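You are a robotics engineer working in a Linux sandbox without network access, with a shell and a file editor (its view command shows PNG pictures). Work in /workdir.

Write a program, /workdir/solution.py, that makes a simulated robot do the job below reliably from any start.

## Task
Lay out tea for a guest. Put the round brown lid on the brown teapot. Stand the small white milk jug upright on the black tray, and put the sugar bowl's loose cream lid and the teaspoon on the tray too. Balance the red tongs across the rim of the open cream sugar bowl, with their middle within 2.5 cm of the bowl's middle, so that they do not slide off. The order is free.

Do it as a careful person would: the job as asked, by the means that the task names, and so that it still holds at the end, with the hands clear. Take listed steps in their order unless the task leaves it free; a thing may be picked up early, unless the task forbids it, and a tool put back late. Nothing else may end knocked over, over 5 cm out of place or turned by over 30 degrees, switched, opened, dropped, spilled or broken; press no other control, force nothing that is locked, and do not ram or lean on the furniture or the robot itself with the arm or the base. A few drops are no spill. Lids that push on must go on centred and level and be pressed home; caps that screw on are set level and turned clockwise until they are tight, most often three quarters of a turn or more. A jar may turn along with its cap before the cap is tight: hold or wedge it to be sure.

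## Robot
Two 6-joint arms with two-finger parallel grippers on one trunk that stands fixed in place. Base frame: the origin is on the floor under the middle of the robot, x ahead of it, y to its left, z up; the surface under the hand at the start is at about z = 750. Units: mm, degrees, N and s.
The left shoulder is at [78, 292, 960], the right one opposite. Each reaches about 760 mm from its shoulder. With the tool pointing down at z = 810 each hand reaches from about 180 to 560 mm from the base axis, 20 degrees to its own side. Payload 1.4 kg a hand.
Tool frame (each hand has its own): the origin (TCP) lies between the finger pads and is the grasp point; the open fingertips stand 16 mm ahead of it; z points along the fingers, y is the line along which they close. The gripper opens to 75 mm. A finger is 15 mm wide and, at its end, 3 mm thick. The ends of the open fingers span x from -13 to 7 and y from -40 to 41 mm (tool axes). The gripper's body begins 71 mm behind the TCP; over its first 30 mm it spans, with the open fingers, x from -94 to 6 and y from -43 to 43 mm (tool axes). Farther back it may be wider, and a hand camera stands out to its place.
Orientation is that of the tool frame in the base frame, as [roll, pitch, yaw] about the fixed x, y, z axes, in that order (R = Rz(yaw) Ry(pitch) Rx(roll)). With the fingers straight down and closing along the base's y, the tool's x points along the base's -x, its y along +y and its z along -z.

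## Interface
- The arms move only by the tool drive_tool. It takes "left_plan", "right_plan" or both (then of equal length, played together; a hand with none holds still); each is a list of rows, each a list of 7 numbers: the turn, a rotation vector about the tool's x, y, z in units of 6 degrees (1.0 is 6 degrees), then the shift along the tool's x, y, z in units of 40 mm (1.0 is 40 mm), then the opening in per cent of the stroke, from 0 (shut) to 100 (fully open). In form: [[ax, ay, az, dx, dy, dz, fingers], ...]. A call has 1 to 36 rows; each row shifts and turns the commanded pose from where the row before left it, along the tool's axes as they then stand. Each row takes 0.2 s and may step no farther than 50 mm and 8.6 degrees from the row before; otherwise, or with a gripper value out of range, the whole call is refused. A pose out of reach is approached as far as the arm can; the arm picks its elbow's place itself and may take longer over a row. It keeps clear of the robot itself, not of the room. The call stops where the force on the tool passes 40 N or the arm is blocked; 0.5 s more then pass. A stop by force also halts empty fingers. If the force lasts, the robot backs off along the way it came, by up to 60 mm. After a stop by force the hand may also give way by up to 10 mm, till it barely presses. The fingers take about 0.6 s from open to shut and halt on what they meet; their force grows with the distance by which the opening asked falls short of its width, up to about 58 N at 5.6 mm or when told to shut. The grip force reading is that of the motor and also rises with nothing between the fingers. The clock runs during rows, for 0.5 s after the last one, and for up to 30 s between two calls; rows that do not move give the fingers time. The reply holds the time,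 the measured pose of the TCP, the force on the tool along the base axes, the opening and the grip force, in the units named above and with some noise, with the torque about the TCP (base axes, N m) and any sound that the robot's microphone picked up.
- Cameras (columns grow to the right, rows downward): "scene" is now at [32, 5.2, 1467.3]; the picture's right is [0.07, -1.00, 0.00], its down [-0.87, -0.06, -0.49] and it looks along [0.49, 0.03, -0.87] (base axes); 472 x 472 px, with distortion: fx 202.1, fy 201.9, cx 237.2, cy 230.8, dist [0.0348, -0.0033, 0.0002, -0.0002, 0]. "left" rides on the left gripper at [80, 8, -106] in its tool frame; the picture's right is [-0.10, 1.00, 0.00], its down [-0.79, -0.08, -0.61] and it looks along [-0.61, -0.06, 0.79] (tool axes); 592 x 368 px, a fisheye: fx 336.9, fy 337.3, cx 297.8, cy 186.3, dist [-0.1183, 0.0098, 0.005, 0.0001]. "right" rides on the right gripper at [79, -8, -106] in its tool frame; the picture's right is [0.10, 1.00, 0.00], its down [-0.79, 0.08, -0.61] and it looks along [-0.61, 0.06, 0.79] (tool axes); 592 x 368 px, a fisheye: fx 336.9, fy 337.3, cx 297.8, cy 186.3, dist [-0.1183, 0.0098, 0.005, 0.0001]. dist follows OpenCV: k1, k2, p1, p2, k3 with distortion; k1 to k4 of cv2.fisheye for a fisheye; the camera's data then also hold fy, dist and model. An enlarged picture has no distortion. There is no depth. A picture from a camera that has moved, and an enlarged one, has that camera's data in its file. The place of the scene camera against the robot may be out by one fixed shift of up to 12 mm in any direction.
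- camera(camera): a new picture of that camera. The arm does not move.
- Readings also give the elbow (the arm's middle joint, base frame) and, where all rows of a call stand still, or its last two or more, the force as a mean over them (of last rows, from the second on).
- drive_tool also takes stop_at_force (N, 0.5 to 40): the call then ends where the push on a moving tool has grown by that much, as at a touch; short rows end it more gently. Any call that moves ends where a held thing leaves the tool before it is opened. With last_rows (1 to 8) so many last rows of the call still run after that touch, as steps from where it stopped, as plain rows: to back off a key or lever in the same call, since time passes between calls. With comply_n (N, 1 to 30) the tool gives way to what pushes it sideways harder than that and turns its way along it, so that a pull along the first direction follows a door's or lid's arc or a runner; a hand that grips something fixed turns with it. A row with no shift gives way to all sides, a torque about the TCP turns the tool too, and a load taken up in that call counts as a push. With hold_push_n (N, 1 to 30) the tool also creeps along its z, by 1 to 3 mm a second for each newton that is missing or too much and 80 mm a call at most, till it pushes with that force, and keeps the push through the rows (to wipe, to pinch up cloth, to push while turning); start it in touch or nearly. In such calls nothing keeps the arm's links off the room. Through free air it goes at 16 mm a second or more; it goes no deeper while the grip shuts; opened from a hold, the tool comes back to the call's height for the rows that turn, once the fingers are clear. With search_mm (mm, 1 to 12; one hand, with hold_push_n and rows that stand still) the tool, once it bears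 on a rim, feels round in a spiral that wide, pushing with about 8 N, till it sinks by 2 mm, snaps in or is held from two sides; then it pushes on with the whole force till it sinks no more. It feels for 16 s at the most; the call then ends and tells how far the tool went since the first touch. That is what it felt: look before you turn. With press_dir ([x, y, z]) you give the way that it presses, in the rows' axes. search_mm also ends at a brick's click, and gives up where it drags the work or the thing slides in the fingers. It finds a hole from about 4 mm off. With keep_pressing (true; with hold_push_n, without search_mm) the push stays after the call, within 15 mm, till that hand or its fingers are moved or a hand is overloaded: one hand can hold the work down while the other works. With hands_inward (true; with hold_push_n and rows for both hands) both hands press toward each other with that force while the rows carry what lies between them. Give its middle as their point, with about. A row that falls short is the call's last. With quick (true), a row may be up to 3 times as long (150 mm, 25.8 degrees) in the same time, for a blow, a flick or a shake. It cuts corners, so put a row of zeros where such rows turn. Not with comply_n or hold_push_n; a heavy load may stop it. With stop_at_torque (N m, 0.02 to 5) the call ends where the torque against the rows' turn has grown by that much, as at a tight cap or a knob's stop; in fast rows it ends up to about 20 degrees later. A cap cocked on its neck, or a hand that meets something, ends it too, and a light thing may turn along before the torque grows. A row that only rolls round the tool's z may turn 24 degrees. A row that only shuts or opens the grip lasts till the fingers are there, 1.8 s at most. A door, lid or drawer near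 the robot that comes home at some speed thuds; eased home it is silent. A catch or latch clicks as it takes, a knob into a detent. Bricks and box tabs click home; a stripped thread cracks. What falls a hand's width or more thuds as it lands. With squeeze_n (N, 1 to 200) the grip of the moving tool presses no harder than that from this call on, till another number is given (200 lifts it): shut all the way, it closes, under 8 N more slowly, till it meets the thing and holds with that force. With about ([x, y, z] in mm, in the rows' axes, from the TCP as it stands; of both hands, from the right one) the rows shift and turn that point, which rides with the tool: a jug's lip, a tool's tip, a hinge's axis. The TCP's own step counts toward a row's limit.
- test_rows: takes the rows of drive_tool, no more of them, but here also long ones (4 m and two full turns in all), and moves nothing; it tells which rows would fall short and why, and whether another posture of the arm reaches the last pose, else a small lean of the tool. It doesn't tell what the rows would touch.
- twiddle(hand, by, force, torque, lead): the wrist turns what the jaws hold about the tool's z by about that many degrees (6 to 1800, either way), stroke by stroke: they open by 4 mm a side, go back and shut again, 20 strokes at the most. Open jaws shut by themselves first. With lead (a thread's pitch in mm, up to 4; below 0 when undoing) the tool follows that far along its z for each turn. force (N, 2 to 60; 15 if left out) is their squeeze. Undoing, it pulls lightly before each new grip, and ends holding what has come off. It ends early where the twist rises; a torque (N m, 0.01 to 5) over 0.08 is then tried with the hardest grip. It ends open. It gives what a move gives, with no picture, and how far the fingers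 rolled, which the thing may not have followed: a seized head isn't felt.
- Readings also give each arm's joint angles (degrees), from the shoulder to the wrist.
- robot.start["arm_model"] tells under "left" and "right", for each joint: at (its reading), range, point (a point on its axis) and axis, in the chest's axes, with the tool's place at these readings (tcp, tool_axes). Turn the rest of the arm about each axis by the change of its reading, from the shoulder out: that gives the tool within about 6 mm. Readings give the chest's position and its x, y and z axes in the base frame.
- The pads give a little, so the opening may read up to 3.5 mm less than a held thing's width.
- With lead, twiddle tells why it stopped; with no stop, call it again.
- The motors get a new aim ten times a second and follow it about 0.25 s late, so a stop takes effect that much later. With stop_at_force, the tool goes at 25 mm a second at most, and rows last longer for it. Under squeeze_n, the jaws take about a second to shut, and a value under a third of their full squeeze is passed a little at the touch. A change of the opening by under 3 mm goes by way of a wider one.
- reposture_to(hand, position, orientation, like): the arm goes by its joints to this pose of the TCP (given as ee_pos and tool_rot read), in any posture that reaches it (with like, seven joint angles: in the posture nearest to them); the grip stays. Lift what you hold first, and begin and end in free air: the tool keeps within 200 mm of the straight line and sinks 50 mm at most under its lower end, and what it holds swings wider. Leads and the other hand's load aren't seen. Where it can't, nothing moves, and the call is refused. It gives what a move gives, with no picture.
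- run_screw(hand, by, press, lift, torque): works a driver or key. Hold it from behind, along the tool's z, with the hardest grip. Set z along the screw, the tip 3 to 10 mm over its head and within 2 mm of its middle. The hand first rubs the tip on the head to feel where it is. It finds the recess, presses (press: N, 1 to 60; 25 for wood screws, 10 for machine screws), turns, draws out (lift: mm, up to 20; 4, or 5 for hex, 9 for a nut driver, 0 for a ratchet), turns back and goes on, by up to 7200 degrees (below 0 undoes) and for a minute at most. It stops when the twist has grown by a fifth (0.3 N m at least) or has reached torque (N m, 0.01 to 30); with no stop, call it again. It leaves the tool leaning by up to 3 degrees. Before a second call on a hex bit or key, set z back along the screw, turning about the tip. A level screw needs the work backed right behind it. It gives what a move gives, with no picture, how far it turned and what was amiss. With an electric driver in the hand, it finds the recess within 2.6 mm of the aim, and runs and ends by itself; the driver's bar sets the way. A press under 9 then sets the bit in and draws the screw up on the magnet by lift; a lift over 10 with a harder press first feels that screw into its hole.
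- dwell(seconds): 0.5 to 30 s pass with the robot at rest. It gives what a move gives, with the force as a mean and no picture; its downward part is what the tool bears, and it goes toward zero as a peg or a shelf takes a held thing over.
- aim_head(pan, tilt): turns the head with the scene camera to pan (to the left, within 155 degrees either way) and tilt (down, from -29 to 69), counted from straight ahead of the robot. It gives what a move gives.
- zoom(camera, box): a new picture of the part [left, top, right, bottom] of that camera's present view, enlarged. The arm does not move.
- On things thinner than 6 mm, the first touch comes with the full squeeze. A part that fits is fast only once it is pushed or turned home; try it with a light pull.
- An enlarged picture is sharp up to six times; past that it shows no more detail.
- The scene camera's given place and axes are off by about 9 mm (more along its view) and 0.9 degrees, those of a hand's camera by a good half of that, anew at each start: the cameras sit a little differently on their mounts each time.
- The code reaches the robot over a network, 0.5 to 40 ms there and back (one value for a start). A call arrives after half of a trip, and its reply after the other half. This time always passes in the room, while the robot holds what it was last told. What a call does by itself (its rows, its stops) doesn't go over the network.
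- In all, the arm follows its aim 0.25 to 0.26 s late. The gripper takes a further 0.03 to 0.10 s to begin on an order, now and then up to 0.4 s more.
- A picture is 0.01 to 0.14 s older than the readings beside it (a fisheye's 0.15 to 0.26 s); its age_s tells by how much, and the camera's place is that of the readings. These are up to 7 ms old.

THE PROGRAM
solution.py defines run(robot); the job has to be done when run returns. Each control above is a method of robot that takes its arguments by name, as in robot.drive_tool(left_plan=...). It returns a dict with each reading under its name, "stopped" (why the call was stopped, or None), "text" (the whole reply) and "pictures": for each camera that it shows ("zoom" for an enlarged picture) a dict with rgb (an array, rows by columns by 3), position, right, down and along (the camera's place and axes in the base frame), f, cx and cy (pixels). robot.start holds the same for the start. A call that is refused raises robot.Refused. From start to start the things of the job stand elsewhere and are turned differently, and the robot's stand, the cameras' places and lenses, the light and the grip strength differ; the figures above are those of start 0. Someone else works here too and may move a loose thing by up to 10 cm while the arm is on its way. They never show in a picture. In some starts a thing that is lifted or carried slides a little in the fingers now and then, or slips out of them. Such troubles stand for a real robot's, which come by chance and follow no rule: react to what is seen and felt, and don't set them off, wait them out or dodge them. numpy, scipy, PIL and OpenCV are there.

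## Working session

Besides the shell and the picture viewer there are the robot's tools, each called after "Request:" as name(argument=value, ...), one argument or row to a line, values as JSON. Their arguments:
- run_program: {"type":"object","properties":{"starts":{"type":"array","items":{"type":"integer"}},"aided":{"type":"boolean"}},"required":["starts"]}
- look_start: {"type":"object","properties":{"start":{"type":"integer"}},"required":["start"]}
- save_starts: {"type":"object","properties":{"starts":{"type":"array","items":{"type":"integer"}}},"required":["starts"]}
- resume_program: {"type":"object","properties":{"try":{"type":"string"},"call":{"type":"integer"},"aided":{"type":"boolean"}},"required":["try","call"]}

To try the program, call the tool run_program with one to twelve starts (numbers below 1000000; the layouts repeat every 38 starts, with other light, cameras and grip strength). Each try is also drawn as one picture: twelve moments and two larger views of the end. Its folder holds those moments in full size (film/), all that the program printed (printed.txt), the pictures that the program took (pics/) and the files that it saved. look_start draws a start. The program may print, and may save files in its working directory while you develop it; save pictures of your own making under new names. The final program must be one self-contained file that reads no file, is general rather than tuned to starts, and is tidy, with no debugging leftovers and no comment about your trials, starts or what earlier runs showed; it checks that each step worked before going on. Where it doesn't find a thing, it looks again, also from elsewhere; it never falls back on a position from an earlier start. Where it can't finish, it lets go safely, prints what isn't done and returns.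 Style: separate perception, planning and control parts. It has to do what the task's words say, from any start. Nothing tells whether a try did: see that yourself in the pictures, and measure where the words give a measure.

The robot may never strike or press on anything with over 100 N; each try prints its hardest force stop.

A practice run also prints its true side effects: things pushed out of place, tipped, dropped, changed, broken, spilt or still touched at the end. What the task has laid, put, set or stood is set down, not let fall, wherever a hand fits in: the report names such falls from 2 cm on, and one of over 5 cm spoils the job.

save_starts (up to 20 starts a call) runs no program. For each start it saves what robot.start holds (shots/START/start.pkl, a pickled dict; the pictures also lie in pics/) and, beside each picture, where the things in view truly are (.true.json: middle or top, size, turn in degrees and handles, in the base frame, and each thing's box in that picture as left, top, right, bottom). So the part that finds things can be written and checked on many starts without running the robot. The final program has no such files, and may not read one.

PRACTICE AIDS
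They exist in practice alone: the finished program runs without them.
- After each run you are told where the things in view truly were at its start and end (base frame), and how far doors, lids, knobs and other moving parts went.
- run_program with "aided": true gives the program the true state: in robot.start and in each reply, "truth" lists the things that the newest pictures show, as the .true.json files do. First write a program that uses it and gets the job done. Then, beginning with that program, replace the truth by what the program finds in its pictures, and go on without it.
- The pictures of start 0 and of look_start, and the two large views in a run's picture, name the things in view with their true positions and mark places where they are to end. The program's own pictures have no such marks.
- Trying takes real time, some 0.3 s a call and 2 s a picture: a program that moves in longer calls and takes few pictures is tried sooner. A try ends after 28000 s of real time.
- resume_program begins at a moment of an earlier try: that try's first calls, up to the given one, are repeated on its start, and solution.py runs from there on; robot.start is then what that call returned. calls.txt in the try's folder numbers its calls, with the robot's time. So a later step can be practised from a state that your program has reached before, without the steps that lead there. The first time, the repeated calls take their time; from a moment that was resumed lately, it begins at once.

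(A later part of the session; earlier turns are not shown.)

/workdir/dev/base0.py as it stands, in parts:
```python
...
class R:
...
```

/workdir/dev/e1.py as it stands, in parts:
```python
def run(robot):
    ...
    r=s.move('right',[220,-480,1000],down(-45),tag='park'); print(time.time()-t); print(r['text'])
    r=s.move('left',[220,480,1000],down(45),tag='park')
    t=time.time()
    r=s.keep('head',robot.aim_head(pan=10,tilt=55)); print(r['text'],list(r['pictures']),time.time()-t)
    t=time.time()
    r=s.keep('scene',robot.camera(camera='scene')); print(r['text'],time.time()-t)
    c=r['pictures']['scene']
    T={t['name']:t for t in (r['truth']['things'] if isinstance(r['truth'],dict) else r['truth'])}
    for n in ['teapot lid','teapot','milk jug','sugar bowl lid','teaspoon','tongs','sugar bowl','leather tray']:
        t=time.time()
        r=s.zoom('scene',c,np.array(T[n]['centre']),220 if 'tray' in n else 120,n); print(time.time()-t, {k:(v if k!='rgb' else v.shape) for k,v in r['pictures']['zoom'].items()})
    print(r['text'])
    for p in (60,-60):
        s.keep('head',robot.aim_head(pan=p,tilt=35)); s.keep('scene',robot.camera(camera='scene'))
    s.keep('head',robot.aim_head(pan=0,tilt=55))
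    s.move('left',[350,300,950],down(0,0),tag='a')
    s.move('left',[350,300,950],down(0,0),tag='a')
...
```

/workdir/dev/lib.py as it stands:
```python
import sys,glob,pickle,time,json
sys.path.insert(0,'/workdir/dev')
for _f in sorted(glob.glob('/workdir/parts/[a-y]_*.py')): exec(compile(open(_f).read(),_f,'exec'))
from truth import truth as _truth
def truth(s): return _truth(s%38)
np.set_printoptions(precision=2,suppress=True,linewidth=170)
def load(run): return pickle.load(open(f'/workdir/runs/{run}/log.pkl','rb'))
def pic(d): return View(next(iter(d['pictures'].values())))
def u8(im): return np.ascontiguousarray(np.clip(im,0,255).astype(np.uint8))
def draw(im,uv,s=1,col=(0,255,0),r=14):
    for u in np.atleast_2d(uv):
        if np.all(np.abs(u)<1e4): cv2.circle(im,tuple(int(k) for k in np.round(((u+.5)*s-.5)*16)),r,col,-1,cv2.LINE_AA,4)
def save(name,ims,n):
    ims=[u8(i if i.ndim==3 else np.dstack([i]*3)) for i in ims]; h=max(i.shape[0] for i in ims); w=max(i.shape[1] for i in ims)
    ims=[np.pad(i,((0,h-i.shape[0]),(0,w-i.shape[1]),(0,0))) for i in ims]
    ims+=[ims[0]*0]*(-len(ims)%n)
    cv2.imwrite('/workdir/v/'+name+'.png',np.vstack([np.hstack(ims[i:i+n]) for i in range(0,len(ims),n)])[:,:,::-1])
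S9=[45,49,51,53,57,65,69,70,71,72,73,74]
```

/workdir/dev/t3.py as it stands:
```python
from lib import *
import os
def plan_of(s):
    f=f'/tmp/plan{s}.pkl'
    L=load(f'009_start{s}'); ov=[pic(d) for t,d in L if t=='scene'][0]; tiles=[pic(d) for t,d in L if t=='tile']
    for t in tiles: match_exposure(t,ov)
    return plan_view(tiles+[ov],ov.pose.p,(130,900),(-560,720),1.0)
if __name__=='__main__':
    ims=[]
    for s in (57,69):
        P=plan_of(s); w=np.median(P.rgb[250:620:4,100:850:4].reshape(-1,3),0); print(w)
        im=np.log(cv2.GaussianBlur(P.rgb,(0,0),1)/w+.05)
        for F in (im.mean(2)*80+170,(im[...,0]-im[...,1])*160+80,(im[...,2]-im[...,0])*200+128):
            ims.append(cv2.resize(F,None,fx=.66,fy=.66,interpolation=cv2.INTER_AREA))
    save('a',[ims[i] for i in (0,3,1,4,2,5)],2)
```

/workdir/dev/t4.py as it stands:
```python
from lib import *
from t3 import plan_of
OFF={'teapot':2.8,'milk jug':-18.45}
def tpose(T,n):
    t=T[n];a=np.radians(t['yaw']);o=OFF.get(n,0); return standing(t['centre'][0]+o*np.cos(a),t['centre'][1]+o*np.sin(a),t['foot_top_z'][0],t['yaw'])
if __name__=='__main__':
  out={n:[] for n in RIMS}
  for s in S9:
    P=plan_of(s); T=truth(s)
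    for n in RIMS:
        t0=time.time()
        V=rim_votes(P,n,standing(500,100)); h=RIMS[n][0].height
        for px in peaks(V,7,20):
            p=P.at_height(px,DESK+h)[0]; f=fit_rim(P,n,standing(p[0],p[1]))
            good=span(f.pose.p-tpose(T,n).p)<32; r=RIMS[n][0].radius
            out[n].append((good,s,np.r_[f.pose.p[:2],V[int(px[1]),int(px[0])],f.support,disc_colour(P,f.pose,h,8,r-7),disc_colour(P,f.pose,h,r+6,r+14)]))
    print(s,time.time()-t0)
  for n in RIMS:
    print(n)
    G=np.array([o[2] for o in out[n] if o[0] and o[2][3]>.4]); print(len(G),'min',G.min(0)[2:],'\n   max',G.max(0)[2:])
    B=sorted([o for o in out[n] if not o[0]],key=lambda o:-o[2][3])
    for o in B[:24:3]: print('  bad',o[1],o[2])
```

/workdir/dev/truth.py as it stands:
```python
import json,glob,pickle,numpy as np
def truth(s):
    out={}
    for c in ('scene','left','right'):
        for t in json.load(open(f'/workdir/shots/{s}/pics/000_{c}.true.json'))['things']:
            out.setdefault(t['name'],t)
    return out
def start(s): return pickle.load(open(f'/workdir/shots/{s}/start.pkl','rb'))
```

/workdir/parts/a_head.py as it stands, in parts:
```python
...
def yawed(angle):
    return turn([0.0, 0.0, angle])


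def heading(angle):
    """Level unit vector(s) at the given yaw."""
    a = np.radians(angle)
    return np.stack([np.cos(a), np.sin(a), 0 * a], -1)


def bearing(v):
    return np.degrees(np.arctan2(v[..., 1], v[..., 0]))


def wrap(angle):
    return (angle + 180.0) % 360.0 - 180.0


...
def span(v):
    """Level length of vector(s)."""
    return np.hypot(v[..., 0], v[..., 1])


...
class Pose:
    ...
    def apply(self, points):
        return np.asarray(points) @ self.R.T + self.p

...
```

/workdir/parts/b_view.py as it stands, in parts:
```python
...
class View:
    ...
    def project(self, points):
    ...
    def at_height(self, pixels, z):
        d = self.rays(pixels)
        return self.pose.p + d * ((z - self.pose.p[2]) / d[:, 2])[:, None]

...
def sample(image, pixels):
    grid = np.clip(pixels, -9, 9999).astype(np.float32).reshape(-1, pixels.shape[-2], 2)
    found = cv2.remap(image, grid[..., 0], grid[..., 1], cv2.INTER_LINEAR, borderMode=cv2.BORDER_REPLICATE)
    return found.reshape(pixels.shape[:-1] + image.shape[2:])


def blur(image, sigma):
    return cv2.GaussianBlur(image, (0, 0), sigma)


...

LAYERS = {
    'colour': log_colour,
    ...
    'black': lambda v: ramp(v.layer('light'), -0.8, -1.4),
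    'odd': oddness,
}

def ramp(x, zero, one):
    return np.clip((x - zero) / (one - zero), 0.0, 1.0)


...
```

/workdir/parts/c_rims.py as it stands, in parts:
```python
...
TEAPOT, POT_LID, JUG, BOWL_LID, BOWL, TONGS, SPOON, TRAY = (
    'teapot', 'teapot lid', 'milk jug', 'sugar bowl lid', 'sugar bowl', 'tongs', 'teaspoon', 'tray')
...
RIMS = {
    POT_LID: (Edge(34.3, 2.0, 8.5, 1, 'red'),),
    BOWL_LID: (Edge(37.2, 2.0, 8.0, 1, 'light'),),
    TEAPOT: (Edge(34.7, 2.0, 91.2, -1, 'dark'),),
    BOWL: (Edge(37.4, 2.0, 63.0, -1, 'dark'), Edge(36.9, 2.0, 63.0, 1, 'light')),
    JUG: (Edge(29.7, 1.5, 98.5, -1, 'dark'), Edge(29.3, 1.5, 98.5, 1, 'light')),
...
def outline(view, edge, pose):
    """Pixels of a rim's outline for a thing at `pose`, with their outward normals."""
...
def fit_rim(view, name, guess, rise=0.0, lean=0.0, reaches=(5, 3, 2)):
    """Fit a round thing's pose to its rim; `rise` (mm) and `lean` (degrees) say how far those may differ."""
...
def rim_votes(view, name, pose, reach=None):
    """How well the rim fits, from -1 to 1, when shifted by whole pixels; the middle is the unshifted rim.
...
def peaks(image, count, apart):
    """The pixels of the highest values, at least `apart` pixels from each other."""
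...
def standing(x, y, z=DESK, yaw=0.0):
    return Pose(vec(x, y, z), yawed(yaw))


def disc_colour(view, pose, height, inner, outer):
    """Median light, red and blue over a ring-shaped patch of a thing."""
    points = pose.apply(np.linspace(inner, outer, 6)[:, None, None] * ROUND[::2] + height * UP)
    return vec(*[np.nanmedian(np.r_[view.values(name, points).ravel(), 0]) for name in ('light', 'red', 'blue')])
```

```bash
cd /workdir/dev; sed -i 's/S9=\[45,/S9=[/' lib.py; python3 t4.py
```

```text
49 0.15639495849609375
51 0.15304994583129883
53 0.15228009223937988
57 0.14897489547729492
65 0.15163826942443848
69 0.15470647811889648
70 0.1516406536102295
71 0.15566158294677734
72 0.15239238739013672
73 0.15060853958129883
74 0.15847158432006836
teapot lid
11 min [ 0.8   0.85 -0.75  0.32 -0.74 -0.03 -0.01 -0.03] 
   max [ 0.85  1.   -0.69  0.34 -0.62  0.05  0.01  0.02]
  bad 49 [776.83 195.77   0.71   1.    -1.     0.15  -0.4   -0.68   0.11  -0.3 ]
  bad 51 [826.61 267.8    0.72   1.    -1.06   0.16  -0.46  -0.55   0.09  -0.25]
  bad 69 [717.27 296.59   0.82   1.    -2.27   0.46  -0.65  -0.7    0.32  -0.64]
  bad 72 [737.25 405.8    0.71   1.    -2.27   0.46  -0.61  -0.75   0.32  -0.68]
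  bad 74 [660.56 466.25   0.79   1.    -2.23   0.46  -0.67  -0.78   0.34  -0.74]
  bad 69 [842.38 304.51   0.64   0.97  -1.07   0.16  -0.44  -0.43   0.08  -0.2 ]
  bad 65 [823.81 274.76   0.69   0.86  -1.06   0.16  -0.45  -0.61   0.1   -0.29]
  bad 53 [645.32 397.16   0.73   0.68  -2.16   0.44  -0.68  -0.74   0.32  -0.68]
sugar bowl lid
10 min [ 0.77  0.85  0.27 -0.07  0.09 -0.03 -0.01 -0.01] 
   max [ 0.91  1.    0.39 -0.02  0.14  0.08  0.    0.02]
  bad 65 [824.26 274.67   0.75   1.    -1.05   0.16  -0.45  -0.75   0.1   -0.26]
  bad 73 [800.05 281.55   0.5    0.86  -1.01   0.14  -0.4   -0.69   0.08  -0.2 ]
  bad 57 [784.43 234.08   0.49   0.64  -1.03   0.14  -0.47  -0.82   0.12  -0.4 ]
  bad 72 [718.73 126.39   0.9    0.62   0.36  -0.03   0.1    0.02  -0.    -0.01]
  bad 70 [671.92 643.74   0.45   0.57  -0.01   0.01   0.03  -0.67   0.03  -0.07]
  bad 70 [ 316.04 -281.24    0.46    0.56   -1.64    0.14   -0.09   -1.97    0.28   -0.35]
  bad 51 [ 461.03 -405.04    0.45    0.53   -1.98    0.25   -0.3    -2.16    0.23   -0.26]
  bad 69 [841.33 630.77   0.47   0.53  -0.46   0.39  -1.03  -0.56   0.38  -0.99]
teapot
10 min [ 0.92  0.54 -2.39  0.38 -0.66 -0.73  0.23 -0.58] 
   max [ 0.97  1.   -2.17  0.47 -0.48 -0.53  0.3  -0.38]
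  bad 49 [690.29 258.42   0.95   1.    -1.05   0.16  -0.44  -0.63   0.07  -0.17]
  bad 51 [733.41 152.92   0.95   1.    -1.     0.15  -0.44  -0.74   0.11  -0.32]
  bad 65 [732.95 244.34   0.94   1.    -1.04   0.16  -0.45  -0.63   0.09  -0.23]
  bad 69 [749.67 184.52   0.95   1.    -1.     0.15  -0.41  -0.81   0.11  -0.31]
  bad 70 [673.98 177.33   0.95   1.    -1.01   0.15  -0.42  -0.79   0.11  -0.3 ]
  bad 73 [262.31 233.82   0.92   0.96  -0.49  -0.02   0.1    0.01   0.     0.01]
  bad 49 [401.64 116.79   0.92   0.82  -0.47   0.01   0.01   0.02   0.01  -0.01]
  bad 53 [337.38 141.16   0.9    0.67  -0.32  -0.03   0.12   0.06  -0.01   0.03]
sugar bowl
13 min [ 0.27  0.46 -0.63 -0.04 -0.05 -0.41 -0.01 -0.02] 
   max [ 0.91  1.   -0.23  0.01  0.18  0.07  0.02  0.03]
  bad 69 [781.38 282.23   0.89   0.99  -1.06   0.16  -0.43  -0.61   0.07  -0.19]
  bad 70 [703.1  184.99   0.91   0.82  -1.01   0.15  -0.43  -0.8    0.11  -0.31]
  bad 73 [744.4  174.57   0.81   0.68  -0.97   0.14  -0.38  -0.79   0.1   -0.27]
  bad 51 [764.91 159.42   0.84   0.65  -1.     0.15  -0.44  -0.74   0.11  -0.32]
  bad 57 [728.26 217.33   0.87   0.58  -1.03   0.15  -0.48  -0.85   0.11  -0.36]
  bad 71 [750.35 489.52   0.56   0.56  -2.32   0.38  -0.48  -0.71   0.27  -0.47]
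  bad 71 [586.24 557.2    0.23   0.54  -1.64   0.08  -0.11  -0.54   0.02  -0.03]
  bad 74 [614.95 431.56   0.42   0.52  -2.25   0.46  -0.64  -0.55   0.23  -0.35]
milk jug
10 min [ 0.61  0.78 -0.8  -0.04  0.11 -0.07 -0.01 -0.01] 
   max [ 0.77  0.88 -0.36 -0.02  0.17  0.08  0.    0.03]
  bad 72 [593.53 -38.04   0.42   0.63  -0.62  -0.03   0.14   0.08  -0.     0.  ]
  bad 72 [643.   356.81   0.23   0.55  -2.25   0.46  -0.62  -0.77   0.33  -0.66]
  bad 65 [720.88 241.49   0.29   0.53  -1.06   0.16  -0.44  -0.56   0.08  -0.21]
  bad 49 [687.41 253.85   0.28   0.51  -1.06   0.17  -0.44  -0.58   0.08  -0.21]
  bad 71 [462.66 112.65   0.28   0.5   -0.3    0.01   0.02   0.1   -0.     0.03]
  bad 51 [721.05 149.19   0.26   0.49  -1.     0.15  -0.42  -0.62   0.11  -0.31]
  bad 71 [547.72 557.36   0.22   0.47  -1.78   0.09  -0.14  -0.5    0.03  -0.06]
  bad 53 [328.3  141.47   0.27   0.46  -0.31  -0.04   0.2    0.01  -0.     0.02]
```

```bash
cd /workdir; cat >> parts/c_rims.py <<'EOF'


# Lowest and highest light, red and blue inside each rim.
RIM_COLOURS = {
    POT_LID: ((-1.25, 0.23, -1.0), (-0.3, 0.5, -0.45)),
    BOWL_LID: ((0.05, -0.15, 0.02), (0.8, 0.03, 0.25)),
    TEAPOT: ((-3.0, 0.1, -1.2), (-1.6, 0.9, -0.1)),
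    BOWL: ((-1.1, -0.12, -0.2), (0.0, 0.08, 0.3)),
    JUG: ((-1.2, -0.12, 0.04), (-0.1, 0.04, 0.35)),
}


def find_round(plan, name, z=DESK):
    """The best sighting of a round thing standing at height z anywhere in a plan view, or None."""
    edge, (lowest, highest) = RIMS[name][0], RIM_COLOURS[name]
    votes = rim_votes(plan, name, standing(*plan.pose.p[:2], z))
    best, best_score = None, 0.95
    for pixel in peaks(votes, 12, 20):
        x, y, _ = plan.at_height(pixel, z + edge.height)[0]
        colour = disc_colour(plan, standing(x, y, z), edge.height, 8, edge.radius - 7)
        if np.all(colour > lowest) and np.all(colour < highest):
            seen = fit_rim(plan, name, standing(x, y, z), rise=20)
            centre = plan.at_height(plan.project(seen.pose.apply(edge.height * UP)), z + edge.height)[0]
            score = seen.support + votes[int(pixel[1]), int(pixel[0])]
            if score > best_score and abs(seen.pose.p[2] - z) < 50:
                best, best_score = replace(seen, pose=standing(centre[0], centre[1], z)), score
    return best
EOF
cat > parts/d_stencil.py <<'EOF'


# ---- Other things are found by stencils: points that lie on them and points that lie beside them ----

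def line(a, b, count):
    return np.linspace(vec(*a), vec(*b), count)


def oval(x, along, across, z, count):
    return vec(x, 0, z) + heading(np.arange(count) * 360.0 / count) * [along, across, 0]


def both_sides(points):
    return np.r_[points, points * [1, -1, 1]]


def frame(half_x, half_y, z):
    side = np.r_[line((-half_x, half_y, z), (half_x, half_y, z), 24), line((half_x, 0, z), (half_x, half_y, z), 8),
                 line((-half_x, 0, z), (-half_x, half_y, z), 8)]
    return both_sides(side)


@dataclass(frozen=True, eq=False)
class Stencil:
    """Groups of (layer, weight, points in the thing's frame); the score is the weighted sum of their means."""
    groups: tuple

    def score(self, view, places, yaws):
        """Scores for every place (n, 3) and yaw (m,), as an (m, n) array. Hidden points count as plain."""
        total = 0.0
        for layer, weight, points in self.groups:
            turned = np.stack([points @ yawed(yaw).T for yaw in yaws])
            values = view.values(layer, turned[:, None] + places[None, :, None])
            shown = np.isfinite(values).sum(-1)
            total = total + weight * np.nansum(values, -1) / np.maximum(shown, 0.7 * len(points))
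        return total

    def refine(self, view, guess, reach, swing, rounds=3):
        """The best pose and its score within `reach` mm and `swing` degrees of a guess."""
        place, yaw, score = guess.p, bearing(guess.R[:, 0]), 0.0
        for _ in range(rounds):
            steps = np.linspace(-reach, reach, 2 * int(np.clip(reach / 2, 3, 12)) + 1)
            places = place + np.stack(np.meshgrid(steps, steps, [0.0]), -1).reshape(-1, 3)
            yaws = yaw + np.linspace(-swing, swing, 2 * int(np.clip(swing / 2.5, 2, 8)) + 1)
            scores = self.score(view, places, yaws)
            i, j = np.unravel_index(scores.argmax(), scores.shape)
            place, yaw, score = places[j], yaws[i], scores[i, j]
            reach, swing = steps[1] - steps[0], yaws[1] - yaws[0]
        return standing(*place, yaw), score

    def search(self, plan, z, yaws, shrink=2):
        """The best few (pose, score) anywhere in a plan view, best first."""
        middle = vec(*plan.pose.p[:2], z)
        images = {layer: cv2.resize(blur(plan.layer(layer) * plan.valid, 0.8 * shrink), None, fx=1 / shrink,
                                    fy=1 / shrink, interpolation=cv2.INTER_NEAREST) for layer, _, _ in self.groups}
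        maps = []
        for yaw in yaws:
            total = 0.0
            for layer, image in images.items():
                half = 220 // shrink if shrink > 2 else 120 // shrink
                kernel = np.zeros((2 * half + 1,) * 2, np.float32)
                for _, weight, points in (group for group in self.groups if group[0] == layer):
                    offsets = (plan.project(middle + points @ yawed(yaw).T) - plan.project(middle)) / shrink
                    np.add.at(kernel, tuple(np.round(offsets[:, ::-1].T).astype(int) + half), weight / len(points))
                total = total + cv2.filter2D(image, -1, kernel, borderType=cv2.BORDER_CONSTANT)
            maps.append(total)
        found = []
        for pixel in peaks(np.max(maps, 0), 5, 14 // shrink + 5):
            yaw = yaws[np.argmax([m[int(pixel[1]), int(pixel[0])] for m in maps])]
            found.append(self.refine(plan, standing(*plan.at_height(pixel * shrink, z)[0], yaw), 14, 5))
        return sorted(found, key=lambda item: -item[1])


TRAY_HALF = vec(161, 112)
TRAY_FLOOR = DESK + 5
TONGS_RED = np.r_[both_sides(np.r_[line((-62, 7, 17), (18, 16, 17), 20), line((56, 21, 17), (78, 22, 17), 8)]),
                  line((-88, 0, 17), (-68, 0, 17), 6)]
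SPOON_HANDLE = line((-66, 0, 3), (20, 0, 11), 24)
SPOON_BOWL = np.r_[oval(46, 17, 9, 8, 14), oval(46, 8, 4, 6, 6)]
SPOON_BESIDE = np.r_[both_sides(np.r_[line((-66, 13, 0), (10, 13, 0), 12), line((30, 23, 0), (62, 23, 0), 6)]),
                     line((-80, -4, 0), (-80, 4, 0), 3), line((80, -6, 0), (80, 6, 0), 3)]
STENCILS = {
    TONGS: Stencil((('scarlet', 1.0, TONGS_RED),
                    ('scarlet', -0.5, np.r_[both_sides(np.r_[line((-62, 19, 17), (18, 28, 17), 10),
                                                             line((30, 18, 17), (42, 19, 17), 4),
                                                             line((92, 16, 17), (92, 28, 17), 3)]),
                                            line((0, 0, 17), (80, 0, 17), 10), line((-102, -4, 17), (-102, 4, 17), 3)]))),
    SPOON: Stencil((('odd', 0.5, SPOON_HANDLE), ('odd', 0.5, SPOON_BOWL), ('odd', -0.7, SPOON_BESIDE),
                    ('unlike desk', -0.7, SPOON_BESIDE))),
    TRAY: Stencil((('black', 0.5, frame(*TRAY_HALF - 4, 14)), ('black', 0.5, frame(*TRAY_HALF - 14, 10)),
                   ('black', -0.4, frame(*TRAY_HALF + 5, 14)), ('black', -0.3, frame(*TRAY_HALF + 16, 10)))),
}
POT_HANDLE = np.array([(64, 0, 82), (78, 0, 83), (91, 0, 77), (99, 0, 64), (99, 0, 50), (90, 0, 37), (76, 0, 29)], float)
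POT_SPOUT = line((-66, 0, 44), (-103, 0, 89), 7)
JUG_HANDLE = np.array([(38, 0, 84), (48, 0, 86), (58, 0, 83), (67, 0, 74), (71, 0, 62), (68, 0, 50), (58, 0, 39)], float)
JUG_SPOUT = line((-30, 0, 98), (-36, 0, 98), 3)


def yaw_of_teapot(plan, place):
    yaws = np.arange(0.0, 360.0, 3.0)
    stencil = Stencil((('brown', 1.0, POT_HANDLE), ('brown', 1.0, POT_SPOUT),
                       ('brown', -0.4, both_sides(np.r_[POT_HANDLE[2:5], POT_SPOUT[3:]] + [0, 20, 0]))))
    return yaws[stencil.score(plan, place[None], yaws).argmax()]


def yaw_of_jug(plan, place):
    yaws = np.arange(0.0, 360.0, 3.0)
    stencil = Stencil((('china', 1.0, JUG_HANDLE), ('china', -0.5, both_sides(JUG_HANDLE + [0, 13, 0])),
                       ('dark', 2.0, JUG_SPOUT)))
    return yaws[stencil.score(plan, place[None], yaws).argmax()]
EOF
python3 - <<'EOF'
s=open('/workdir/parts/b_view.py').read()
s=s.replace("""    'odd': oddness,
""","""    'china': lambda v: ramp(v.layer('blue'), 0.03, 0.15) + 0.5 * ramp(v.layer('light'), 0.0, 0.3),
    'unlike desk': lambda v: np.maximum(ramp(v.layer('light'), -0.8, -1.3), ramp(np.abs(v.layer('blue')), 0.15, 0.3)),
    'odd': oddness,
""")
open('/workdir/parts/b_view.py','w').write(s)
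EOF
cd dev; cat > t5.py <<'EOF'
from lib import *
from t3 import plan_of
from t4 import tpose
ims=[]
for s in S9:
    P=plan_of(s); T=truth(s); t0=time.time(); o=[]; im=u8(P.rgb)
    F={}
    for n in RIMS:
        f=find_round(P,n); F[n]=f.pose; o.append('%.2f'%f.support); 
        for e in RIMS[n]: draw(im,outline(P,e,f.pose)[0],r=8)
    yp=yaw_of_teapot(P,F[TEAPOT].p); yj=yaw_of_jug(P,F[JUG].p)
    draw(im,P.project(standing(*F[TEAPOT].p,yp).apply(np.r_[POT_HANDLE,POT_SPOUT]))); draw(im,P.project(standing(*F[JUG].p,yj).apply(np.r_[JUG_HANDLE,JUG_SPOUT])))
    o.append('yaw %d %d'%(wrap(yp-T[TEAPOT]['yaw']),wrap(yj-T[JUG]['yaw'])))
    for n,tn,ys,sh in ((TONGS,TONGS,np.arange(0,360,7.5),2),(SPOON,SPOON,np.arange(0,360,7.5),2),(TRAY,'leather tray',np.arange(0,180,4.),4)):
        f=STENCILS[n].search(P,DESK,ys,sh); p,sc=f[0]; sec=[c for q,c in f if span(q.p-p.p)>50]
        o.append('| %s %.2f/%.2f d%.0f y%.0f'%(n,sc,sec[0] if sec else -1,span(p.p-T[tn]['centre']),wrap(bearing(p.R[:,0])-T[tn]['yaw'])))
        for l,w,pts in STENCILS[n].groups: draw(im,P.project(p.apply(pts)),col=(0,255,0) if w>0 else (0,0,255))
    print(s,*o,'%.1fs'%(time.time()-t0)); ims.append(im[100:750,100:1200])
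save('a',[ims[3],ims[5]],1)
EOF
python3 t5.py
```

```text
49 0.99 1.00 1.00 0.99 0.85 yaw 3 -1 | tongs 0.83/0.34 d12 y1 | teaspoon 0.70/0.68 d14 y-0 | tray 0.90/0.71 d13 y1 2.4s
51 0.92 1.00 1.00 0.99 0.86 yaw 0 2 | tongs 0.89/0.37 d28 y-1 | teaspoon 0.92/0.65 d29 y3 | tray 0.97/0.61 d30 y-180 2.3s
53 0.99 1.00 1.00 0.99 0.87 yaw 3 7 | tongs 0.89/0.37 d20 y0 | teaspoon 0.90/0.64 d10 y3 | tray 0.93/0.57 d12 y-179 2.3s
57 1.00 1.00 1.00 0.96 0.88 yaw 1 -3 | tongs 0.88/0.37 d17 y-1 | teaspoon 0.64/0.57 d333 y-10 | tray 0.95/0.61 d12 y179 2.3s
65 0.94 1.00 1.00 0.96 0.87 yaw 12 0 | tongs 0.82/0.34 d19 y0 | teaspoon 0.85/0.66 d10 y2 | tray 0.84/0.59 d14 y-1 2.3s
69 1.00 0.79 1.00 0.98 0.87 yaw 1 -60 | tongs 0.84/0.33 d9 y1 | teaspoon 0.87/0.69 d10 y1 | tray 0.94/0.59 d8 y-179 2.4s
70 1.00 1.00 1.00 0.95 0.88 yaw 3 178 | tongs 0.84/0.34 d30 y1 | teaspoon 0.89/0.63 d17 y1 | tray 0.82/0.72 d24 y0 2.4s
71 0.99 1.00 1.00 1.00 0.88 yaw 1 0 | tongs 0.91/0.41 d11 y0 | teaspoon 0.85/0.60 d21 y2 | tray 0.87/0.59 d24 y0 2.3s
72 1.00 1.00 1.00 0.99 0.88 yaw 2 -4 | tongs 0.86/0.33 d17 y1 | teaspoon 0.88/0.68 d29 y3 | tray 0.77/0.61 d39 y0 2.4s
73 1.00 1.00 1.00 0.94 0.87 yaw 1 7 | tongs 0.70/0.28 d25 y1 | teaspoon 0.93/0.70 d27 y-2 | tray 0.92/0.57 d32 y-179 2.4s
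74 1.00 1.00 1.00 0.99 0.88 yaw -2 0 | tongs 0.94/0.37 d22 y0 | teaspoon 0.76/0.62 d10 y4 | tray 0.97/0.55 d14 y-0 2.3s
```

View /workdir/v/a.png

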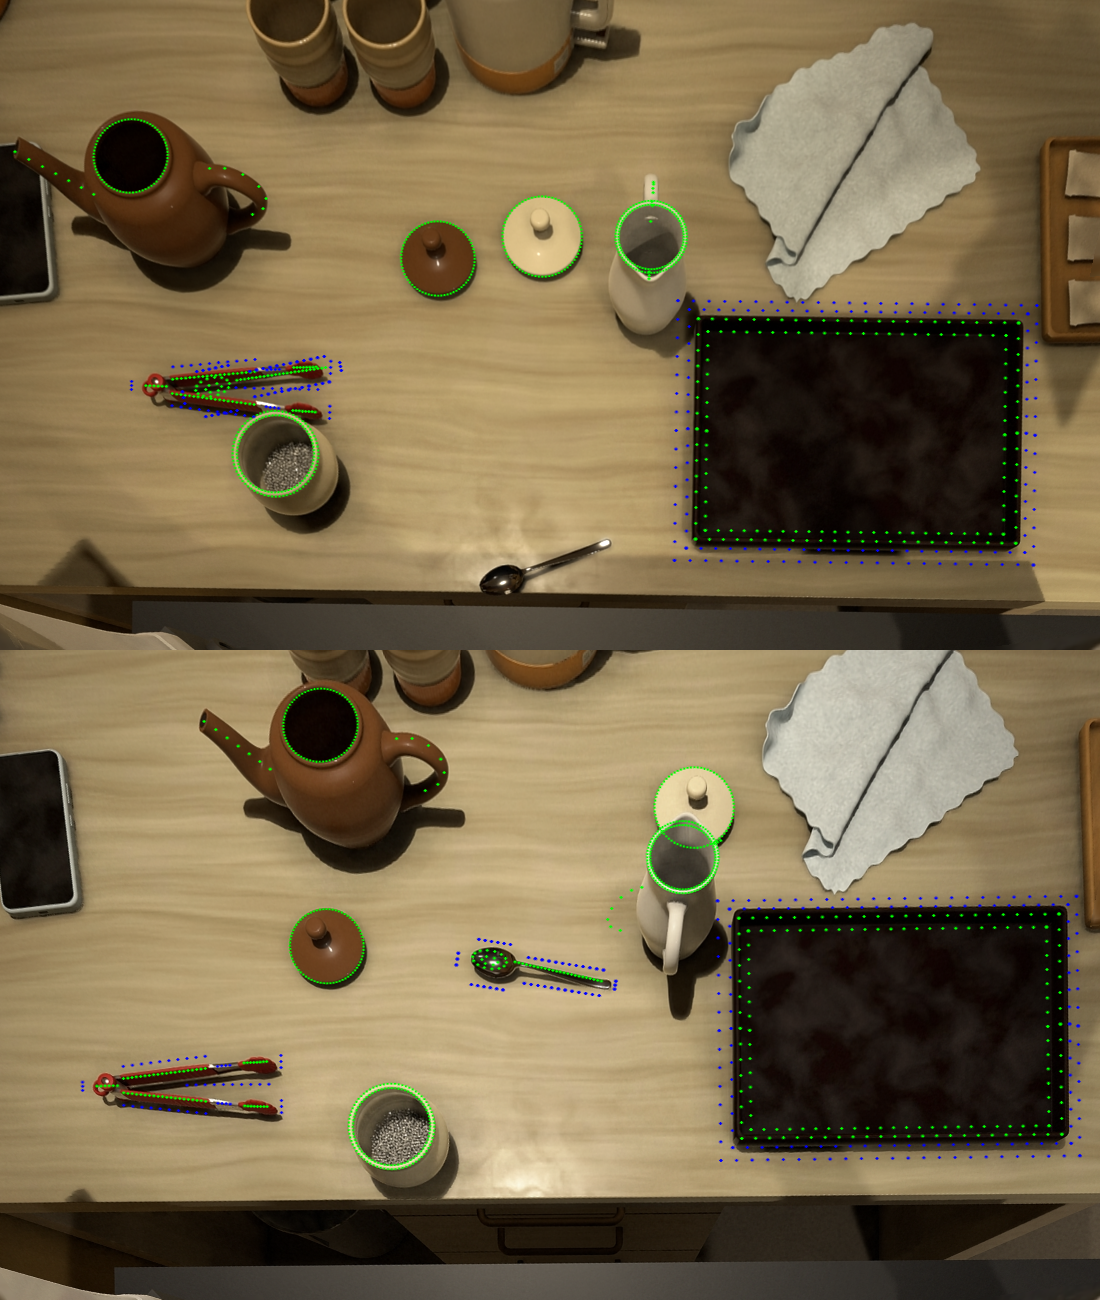

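```bash
cd /workdir; python3 - <<'EOF'
s=open('parts/d_stencil.py').read()
s=s.replace("""JUG_SPOUT = line((-30, 0, 98), (-36, 0, 98), 3)
""","""JUG_SPOUT = both_sides(line((-37.5, 1, 98.5), (-32, 8.5, 98.5), 5))
""")
s=s.replace("""('china', 1.0, JUG_HANDLE), ('china', -0.5, both_sides(JUG_HANDLE + [0, 13, 0])),
                       ('dark', 2.0, JUG_SPOUT)))""","""('china', 0.2, JUG_HANDLE), ('china', -0.15, both_sides(JUG_HANDLE + [0, 13, 0])),
                       ('light', 1.0, JUG_SPOUT), ('light', -1.0, line((-29, -5, 98.5), (-29, 5, 98.5), 5))))""")
s=s.replace("('odd', -0.7, SPOON_BESIDE),\n                    ('unlike desk', -0.7, SPOON_BESIDE))","('odd', -0.7, SPOON_BESIDE),\n                    ('unlike desk', -0.3, SPOON_BESIDE), ('scarlet', -1.5, np.r_[SPOON_HANDLE, SPOON_BOWL]))")
open('parts/d_stencil.py','w').write(s)
EOF
cd dev; sed -i "s/sec=\[c for q,c in f if span(q.p-p.p)>50\]/sec=[c for q,c in f if span(q.p-p.p)>50]; o+=[[q.p[:2].round() for q,c in f if span(q.p-p.p)>50][0]] if n==SPOON else []/" t5.py; sed -i "s/ims.append(im\[100:750,100:1200\])/ims.append(im[100:750,100:1200] if s!=57 else P.layer('odd')[100:750,100:1200]*255)/; s/ims\[3\],ims\[5\]/ims[3]/" t5.py; python3 t5.py | cut -c28-
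```

```text
 yaw 3 -1 | tongs 0.83/0.34 d12 y1 [190. 344.] | teaspoon 0.74/0.71 d99 y139 | tray 0.90/0.71 d13 y1 2.8s
 yaw 0 2 | tongs 0.89/0.37 d28 y-1 [600. -71.] | teaspoon 0.92/0.68 d29 y3 | tray 0.97/0.61 d30 y-180 2.8s
 yaw 3 1 | tongs 0.89/0.37 d20 y0 [704.   1.] | teaspoon 0.90/0.64 d10 y3 | tray 0.93/0.57 d12 y-179 2.8s
 yaw 1 0 | tongs 0.88/0.37 d17 y-1 [200. 200.] | teaspoon 0.71/0.69 d59 y-25 | tray 0.95/0.61 d12 y179 2.9s
 yaw 12 0 | tongs 0.82/0.34 d19 y0 [716. 650.] | teaspoon 0.85/0.64 d10 y2 | tray 0.84/0.59 d14 y-1 2.9s
 yaw 1 3 | tongs 0.84/0.33 d9 y1 [ 530. -160.] | teaspoon 0.87/0.63 d10 y1 | tray 0.94/0.59 d8 y-179 2.8s
 yaw 3 1 | tongs 0.84/0.34 d30 y1 [167. 399.] | teaspoon 0.89/0.73 d17 y1 | tray 0.82/0.72 d24 y0 2.8s
 yaw 1 0 | tongs 0.91/0.41 d11 y0 [ 532. -182.] | teaspoon 0.85/0.64 d21 y2 | tray 0.87/0.59 d24 y0 2.8s
 yaw 2 -4 | tongs 0.86/0.33 d17 y1 [787. 675.] | teaspoon 0.88/0.62 d29 y3 | tray 0.77/0.61 d39 y0 2.7s
 yaw 1 1 | tongs 0.70/0.28 d25 y1 [ 223. -116.] | teaspoon 0.93/0.75 d27 y-2 | tray 0.92/0.57 d32 y-179 2.7s
 yaw -2 0 | tongs 0.94/0.37 d22 y0 [583. -82.] | teaspoon 0.76/0.60 d10 y4 | tray 0.97/0.55 d14 y-0 2.8s
```

View /workdir/v/a.png

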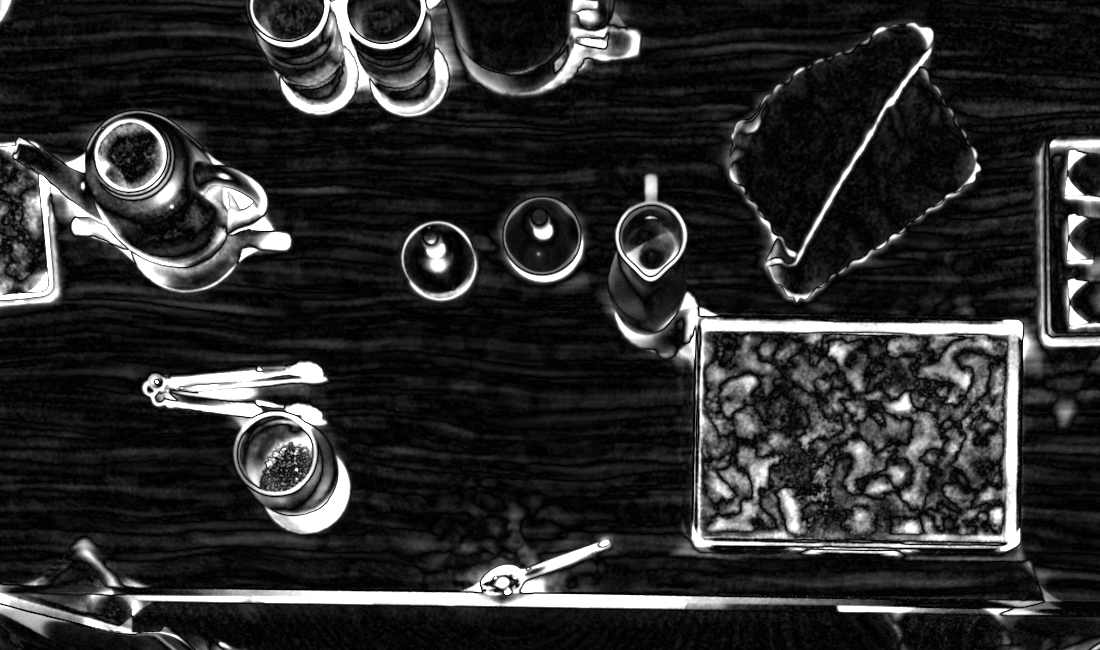

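```bash
cd /workdir; python3 - <<'EOF'
s=open('parts/d_stencil.py').read()
a=s.index("SPOON_BESIDE ="); b=s.index("STENCILS = {")
s=s[:a]+"""SPOON_FLANKS = both_sides(line((-66, 13, 0), (10, 13, 0), 12))
SPOON_ENDS = both_sides(np.r_[line((-100, 2, 0), (-80, 2, 0), 4), line((78, 3, 0), (98, 3, 0), 4),
                              line((30, 23, 0), (62, 23, 0), 3)])
"""+s[b:]
a=s.index("    SPOON: Stencil"); b=s.index("    TRAY: Stencil")
s=s[:a]+"""    SPOON: Stencil((('odd', 0.5, SPOON_HANDLE), ('odd', 0.5, SPOON_BOWL), ('odd', -0.6, SPOON_FLANKS),
                    ('odd', -0.5, SPOON_ENDS), ('unlike desk', -0.8, SPOON_FLANKS),
                    ('scarlet', -1.5, np.r_[SPOON_HANDLE, SPOON_BOWL]))),
"""+s[b:]
open('parts/d_stencil.py','w').write(s)
EOF
cd dev; python3 t5.py | cut -c60-
```

```text
y1 [238.  50.] | teaspoon 0.62/0.59 d758 y44 | tray 0.90/0.71 d13 y1 2.7s
-1 [598. -69.] | teaspoon 0.90/0.67 d29 y3 | tray 0.97/0.61 d30 y-180 2.8s
0 [769. 673.] | teaspoon 0.87/0.60 d10 y3 | tray 0.93/0.57 d12 y-179 2.8s
-1 [351. 651.] | teaspoon 0.57/0.52 d27 y11 | tray 0.95/0.61 d12 y179 2.8s
y0 [716. 650.] | teaspoon 0.83/0.62 d10 y2 | tray 0.84/0.59 d14 y-1 2.7s
 [741. 699.] | teaspoon 0.85/0.58 d10 y1 | tray 0.94/0.59 d8 y-179 2.7s
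1 [666. 690.] | teaspoon 0.86/0.59 d17 y1 | tray 0.82/0.72 d24 y0 2.8s
0 [541. -28.] | teaspoon 0.81/0.56 d21 y2 | tray 0.87/0.59 d24 y0 3.1s
y1 [814. 675.] | teaspoon 0.86/0.56 d29 y4 | tray 0.77/0.61 d39 y0 3.2s
1 [697. 662.] | teaspoon 0.90/0.61 d27 y-2 | tray 0.92/0.57 d32 y-179 3.0s
y0 [884.  63.] | teaspoon 0.68/0.47 d14 y2 | tray 0.97/0.55 d14 y-0 3.1s
```

```bash
cd /workdir/dev; cat > t6.py <<'EOF'
from lib import *
from t3 import plan_of
ims=[]
for s in S9:
    P=plan_of(s); T=truth(s)
    f=STENCILS[SPOON].search(P,DESK,np.arange(0,360,7.5),2)
    f=[STENCILS[SPOON].refine(P,standing(*T[SPOON]['centre'][:2],DESK,T[SPOON]['yaw']),30,5)]+[(q,c) for q,c in f if span(q.p-T[SPOON]['centre'])>50][:3]
    f+=[f[-1]]*(4-len(f))
    for q,c in f:
        g=np.stack(np.meshgrid(np.arange(-110,110,.55),np.arange(-32,32,.55),[6.]),-1)[:,:,0]
        im=u8(sample(P.rgb,P.project(q.apply(g)))); cv2.putText(im,'%d %.2f %s'%(s,c,q.p[:2].round()),(2,12),0,.45,(0,255,0)); ims.append(im)
save('a',ims,4)
EOF
python3 t6.py
```

```text
(no output)
```

View /workdir/v/a.png

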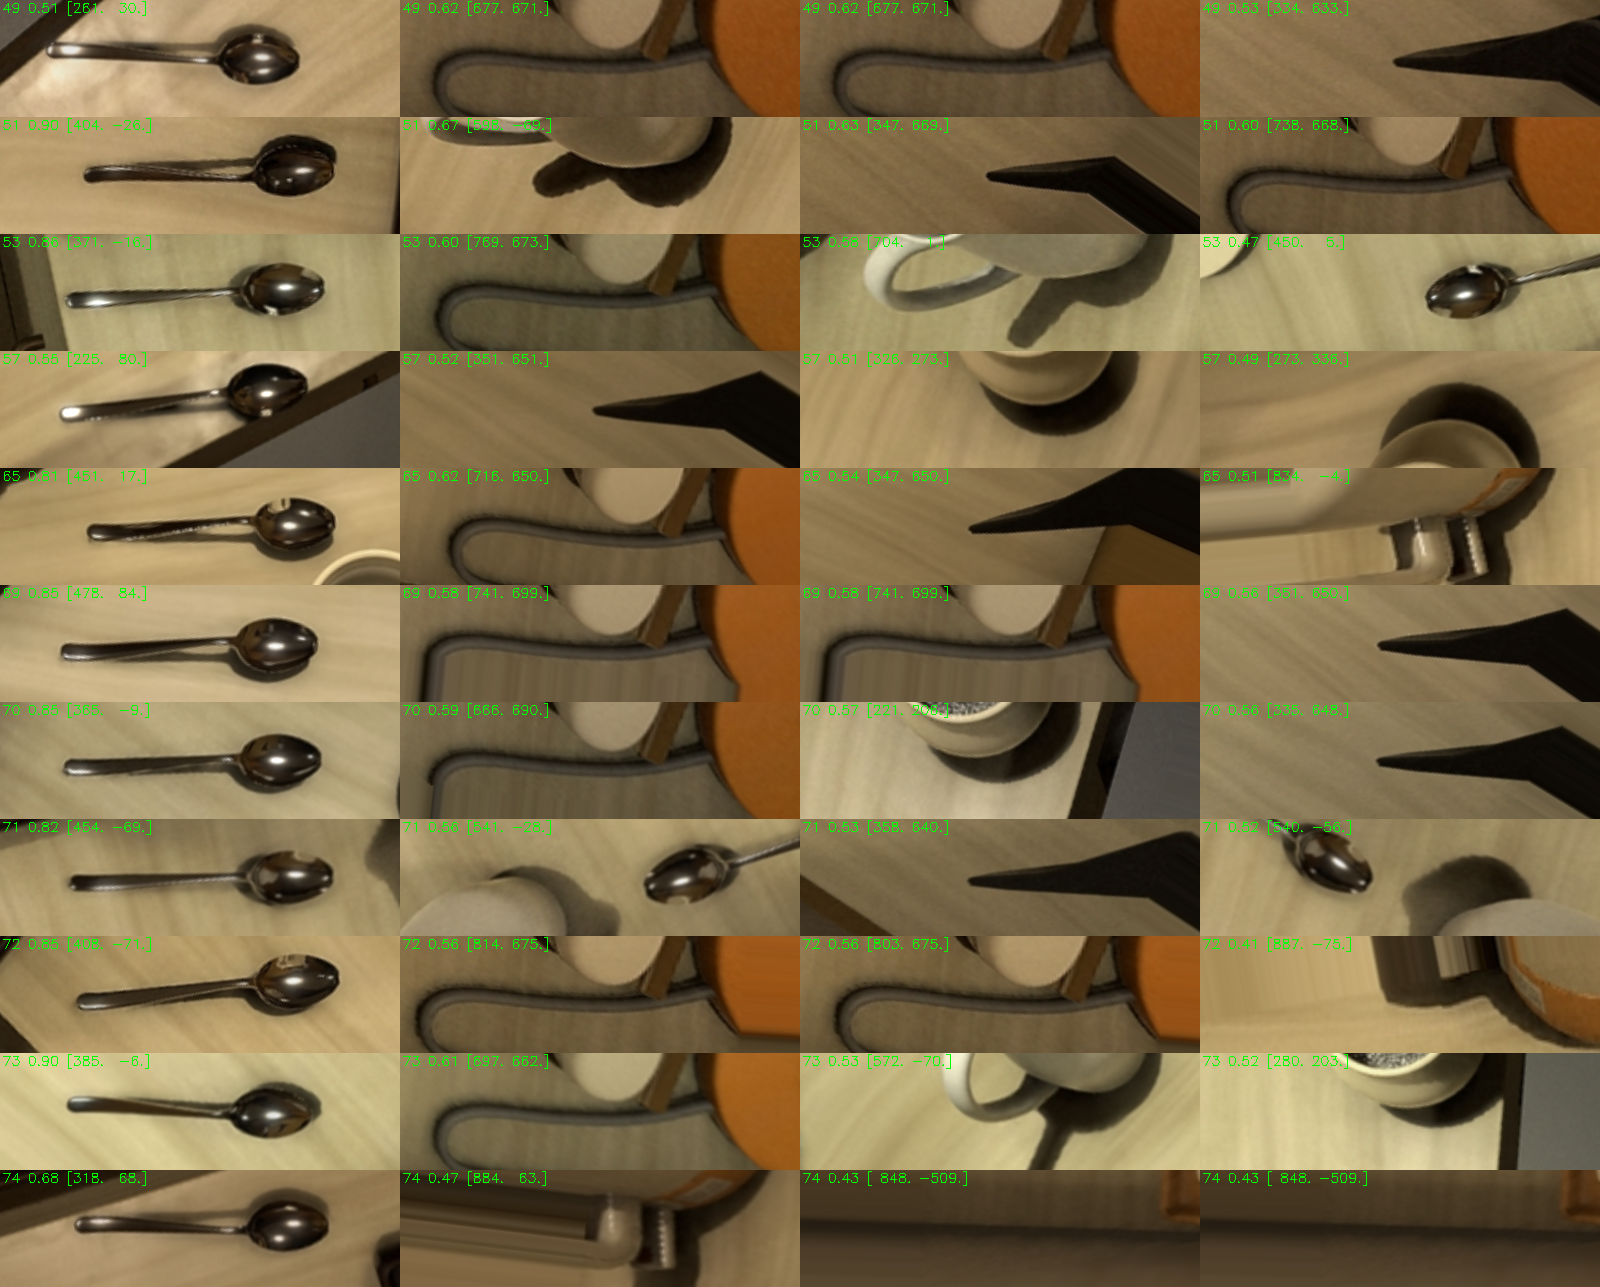

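```bash
cd /workdir; python3 - <<'EOF'
s=open('parts/d_stencil.py').read()
a=s.index("SPOON_HANDLE ="); b=s.index("STENCILS = {")
s=s[:a]+"""SPOON_HANDLE = line((-68, 0, 3), (20, 0, 11), 24)
SPOON_BOWL = oval(46, 19, 10, 10, 16)
SPOON_FLANKS = both_sides(line((-66, 11, 0), (10, 11, 0), 12))
SPOON_ENDS = both_sides(np.r_[line((-92, 2, 0), (-74, 2, 0), 4), line((74, 3, 10), (92, 3, 0), 4),
                              line((34, 20, 5), (56, 20, 5), 3), [(16, 11, 5), (67, 13, 10)]])
"""+s[b:]
a=s.index("    SPOON: Stencil"); b=s.index("    TRAY: Stencil")
s=s[:a]+"""    SPOON: Stencil((('odd', 0.5, SPOON_HANDLE), ('odd', 0.4, SPOON_BOWL), ('glint', 0.4, oval(46, 4, 2, 5, 4)),
                    ('odd', -0.6, SPOON_FLANKS), ('odd', -0.4, SPOON_ENDS), ('unlike desk', -0.8, SPOON_FLANKS),
                    ('scarlet', -1.5, np.r_[SPOON_HANDLE, SPOON_BOWL]))),
"""+s[b:]
open('parts/d_stencil.py','w').write(s)
s=open('parts/b_view.py').read()
s=s.replace("""LAYERS = {""",'''def glints(view):
    """Where a small highlight on something dark is near."""
    light, patch = view.layer('light'), cv2.getStructuringElement(cv2.MORPH_ELLIPSE, (13, 13))
    ground = cv2.morphologyEx(light, cv2.MORPH_OPEN, patch)
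    return cv2.dilate(ramp(light - ground, 0.4, 0.9) * ramp(light, -0.6, -0.1) * ramp(ground, -0.4, -0.7), patch)


LAYERS = {""".replace''' if False else '''def glints(view):
    """Where a small highlight on something dark is near."""
    light, patch = view.layer('light'), cv2.getStructuringElement(cv2.MORPH_ELLIPSE, (13, 13))
    ground = cv2.morphologyEx(light, cv2.MORPH_OPEN, patch)
    return cv2.dilate(ramp(light - ground, 0.4, 0.9) * ramp(light, -0.6, -0.1) * ramp(ground, -0.4, -0.7), patch)


LAYERS = {''')
s=s.replace("    'odd': oddness,\n","    'odd': oddness,\n    'glint': glints,\n")
open('parts/b_view.py','w').write(s)
EOF
cd dev; python3 t5.py | cut -c60-; python3 -c "
from lib import *
L=load('009_start49'); d=L[0][1]
for h in HANDS: print(d['arm_model'][h]); 
print(d['chest position'],d['chest axes'])
for s in S9: print(load(f'009_start{s}')[0][1]['chest position'],np.array(load(f'009_start{s}')[0][1]['chest axes'])[0])
"
```

```text
y1 [292. -39.] | teaspoon 0.81/0.76 d11 y-1 | tray 0.90/0.71 d13 y1 3.6s
-1 [837. -16.] | teaspoon 1.21/0.71 d23 y-1 | tray 0.97/0.61 d30 y-180 4.0s
0 [455.   9.] | teaspoon 1.18/0.75 d11 y2 | tray 0.93/0.57 d12 y-179 3.8s
-1 [504. 562.] | teaspoon 0.93/0.75 d15 y-2 | tray 0.95/0.61 d12 y179 3.8s
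y0 [416. 108.] | teaspoon 1.15/0.80 d16 y2 | tray 0.84/0.59 d14 y-1 3.9s
 [464. 166.] | teaspoon 1.22/0.73 d5 y2 | tray 0.94/0.59 d8 y-179 3.9s
1 [220. 205.] | teaspoon 1.20/0.83 d19 y0 | tray 0.82/0.72 d24 y0 3.9s
0 [537. -29.] | teaspoon 1.13/0.83 d19 y-0 | tray 0.87/0.59 d24 y0 4.2s
y1 [319. 235.] | teaspoon 1.18/0.78 d26 y3 | tray 0.77/0.61 d39 y0 3.8s
1 [321. -59.] | teaspoon 1.23/0.79 d30 y-0 | tray 0.92/0.57 d32 y-179 4.0s
y0 [318. -23.] | teaspoon 0.99/0.76 d10 y-0 | tray 0.97/0.55 d14 y-0 3.7s
{'at': [-37.95, 4.37, 0.0, 101.46, 73.79, 90.67, -37.77], 'range': [[-148.0, 173.0], [-88.0, 118.0], [0.0, 0.0], [2.0, 175.0], [-88.0, 88.0], [2.0, 178.0], [-118.0, 118.0]], 'point': [[60.0, 300.0, -40.9], [75.8, 312.3, 0.0], [75.8, 312.3, 0.0], [91.6, 324.6, 263.2], [290.4, 479.7, 254.2], [321.9, 504.3, 180.4], [290.7, 480.5, 144.9]], 'axis': [[0.0, 0.0, -1.0], [-0.615, 0.7886, 0.0], [0.0, 0.0, 0.0], [-0.615, 0.7886, 0.0], [-0.615, 0.7886, 0.0], [0.7885, 0.615, 0.0068], [0.0018, -0.0133, 0.9999]], 'slides': [False, False, False, False, False, False, False], 'tcp': [246.5, 482.1, 14.0], 'tool_axes': [[-1.0, -0.0032, 0.0017], [-0.0031, 0.9999, 0.0134], [-0.0018, 0.0133, -0.9999]]}
{'at': [43.0, 14.67, 0.0, 88.9, 76.15, 90.37, 42.73], 'range': [[-148.0, 173.0], [-88.0, 118.0], [0.0, 0.0], [2.0, 175.0], [-88.0, 88.0], [2.0, 178.0], [-118.0, 118.0]], 'point': [[60.0, -300.0, -40.9], [74.6, -286.3, 0.0], [74.6, -286.3, 0.0], [123.5, -240.7, 255.4], [308.0, -68.7, 256.2], [337.2, -41.6, 182.4], [308.6, -68.5, 146.9]], 'axis': [[0.0, 0.0, 1.0], [-0.682, 0.7314, 0.0], [0.0, 0.0, 0.0], [-0.682, 0.7314, 0.0], [-0.682, 0.7314, 0.0], [-0.7314, -0.682, -0.0048], [0.0079, -0.0014, -1.0]], 'slides': [False, False, False, False, False, False, False], 'tcp': [265.6, -68.9, 15.6], 'tool_axes':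 [[-1.0, -0.0047, -0.0079], [-0.0047, 1.0, -0.0015], [0.0079, -0.0014, -1.0]]}
[-0.2, 0.0, 960.0] [[1.0, -0.0002, 0.0], [0.0002, 1.0, 0.0], [0.0, 0.0, 1.0]]
[-0.2, 0.0, 960.0] [ 1. -0.  0.]
[-0.0, 0.2, 960.0] [ 1. -0.  0.]
[0.1, -0.1, 960.1] [ 1. -0.  0.]
[-0.0, 0.0, 960.0] [ 1. -0.  0.]
[-0.1, 0.1, 960.1] [ 1. -0.  0.]
[0.0, -0.0, 960.1] [ 1. -0.  0.]
[-0.0, -0.0, 960.0] [1. 0. 0.]
[-0.1, -0.1, 959.9] [ 1. -0.  0.]
[0.0, -0.0, 960.1] [ 1. -0.  0.]
[0.1, -0.0, 959.9] [ 1. -0.  0.]
[-0.0, -0.0, 960.0] [ 1. -0.  0.]
```

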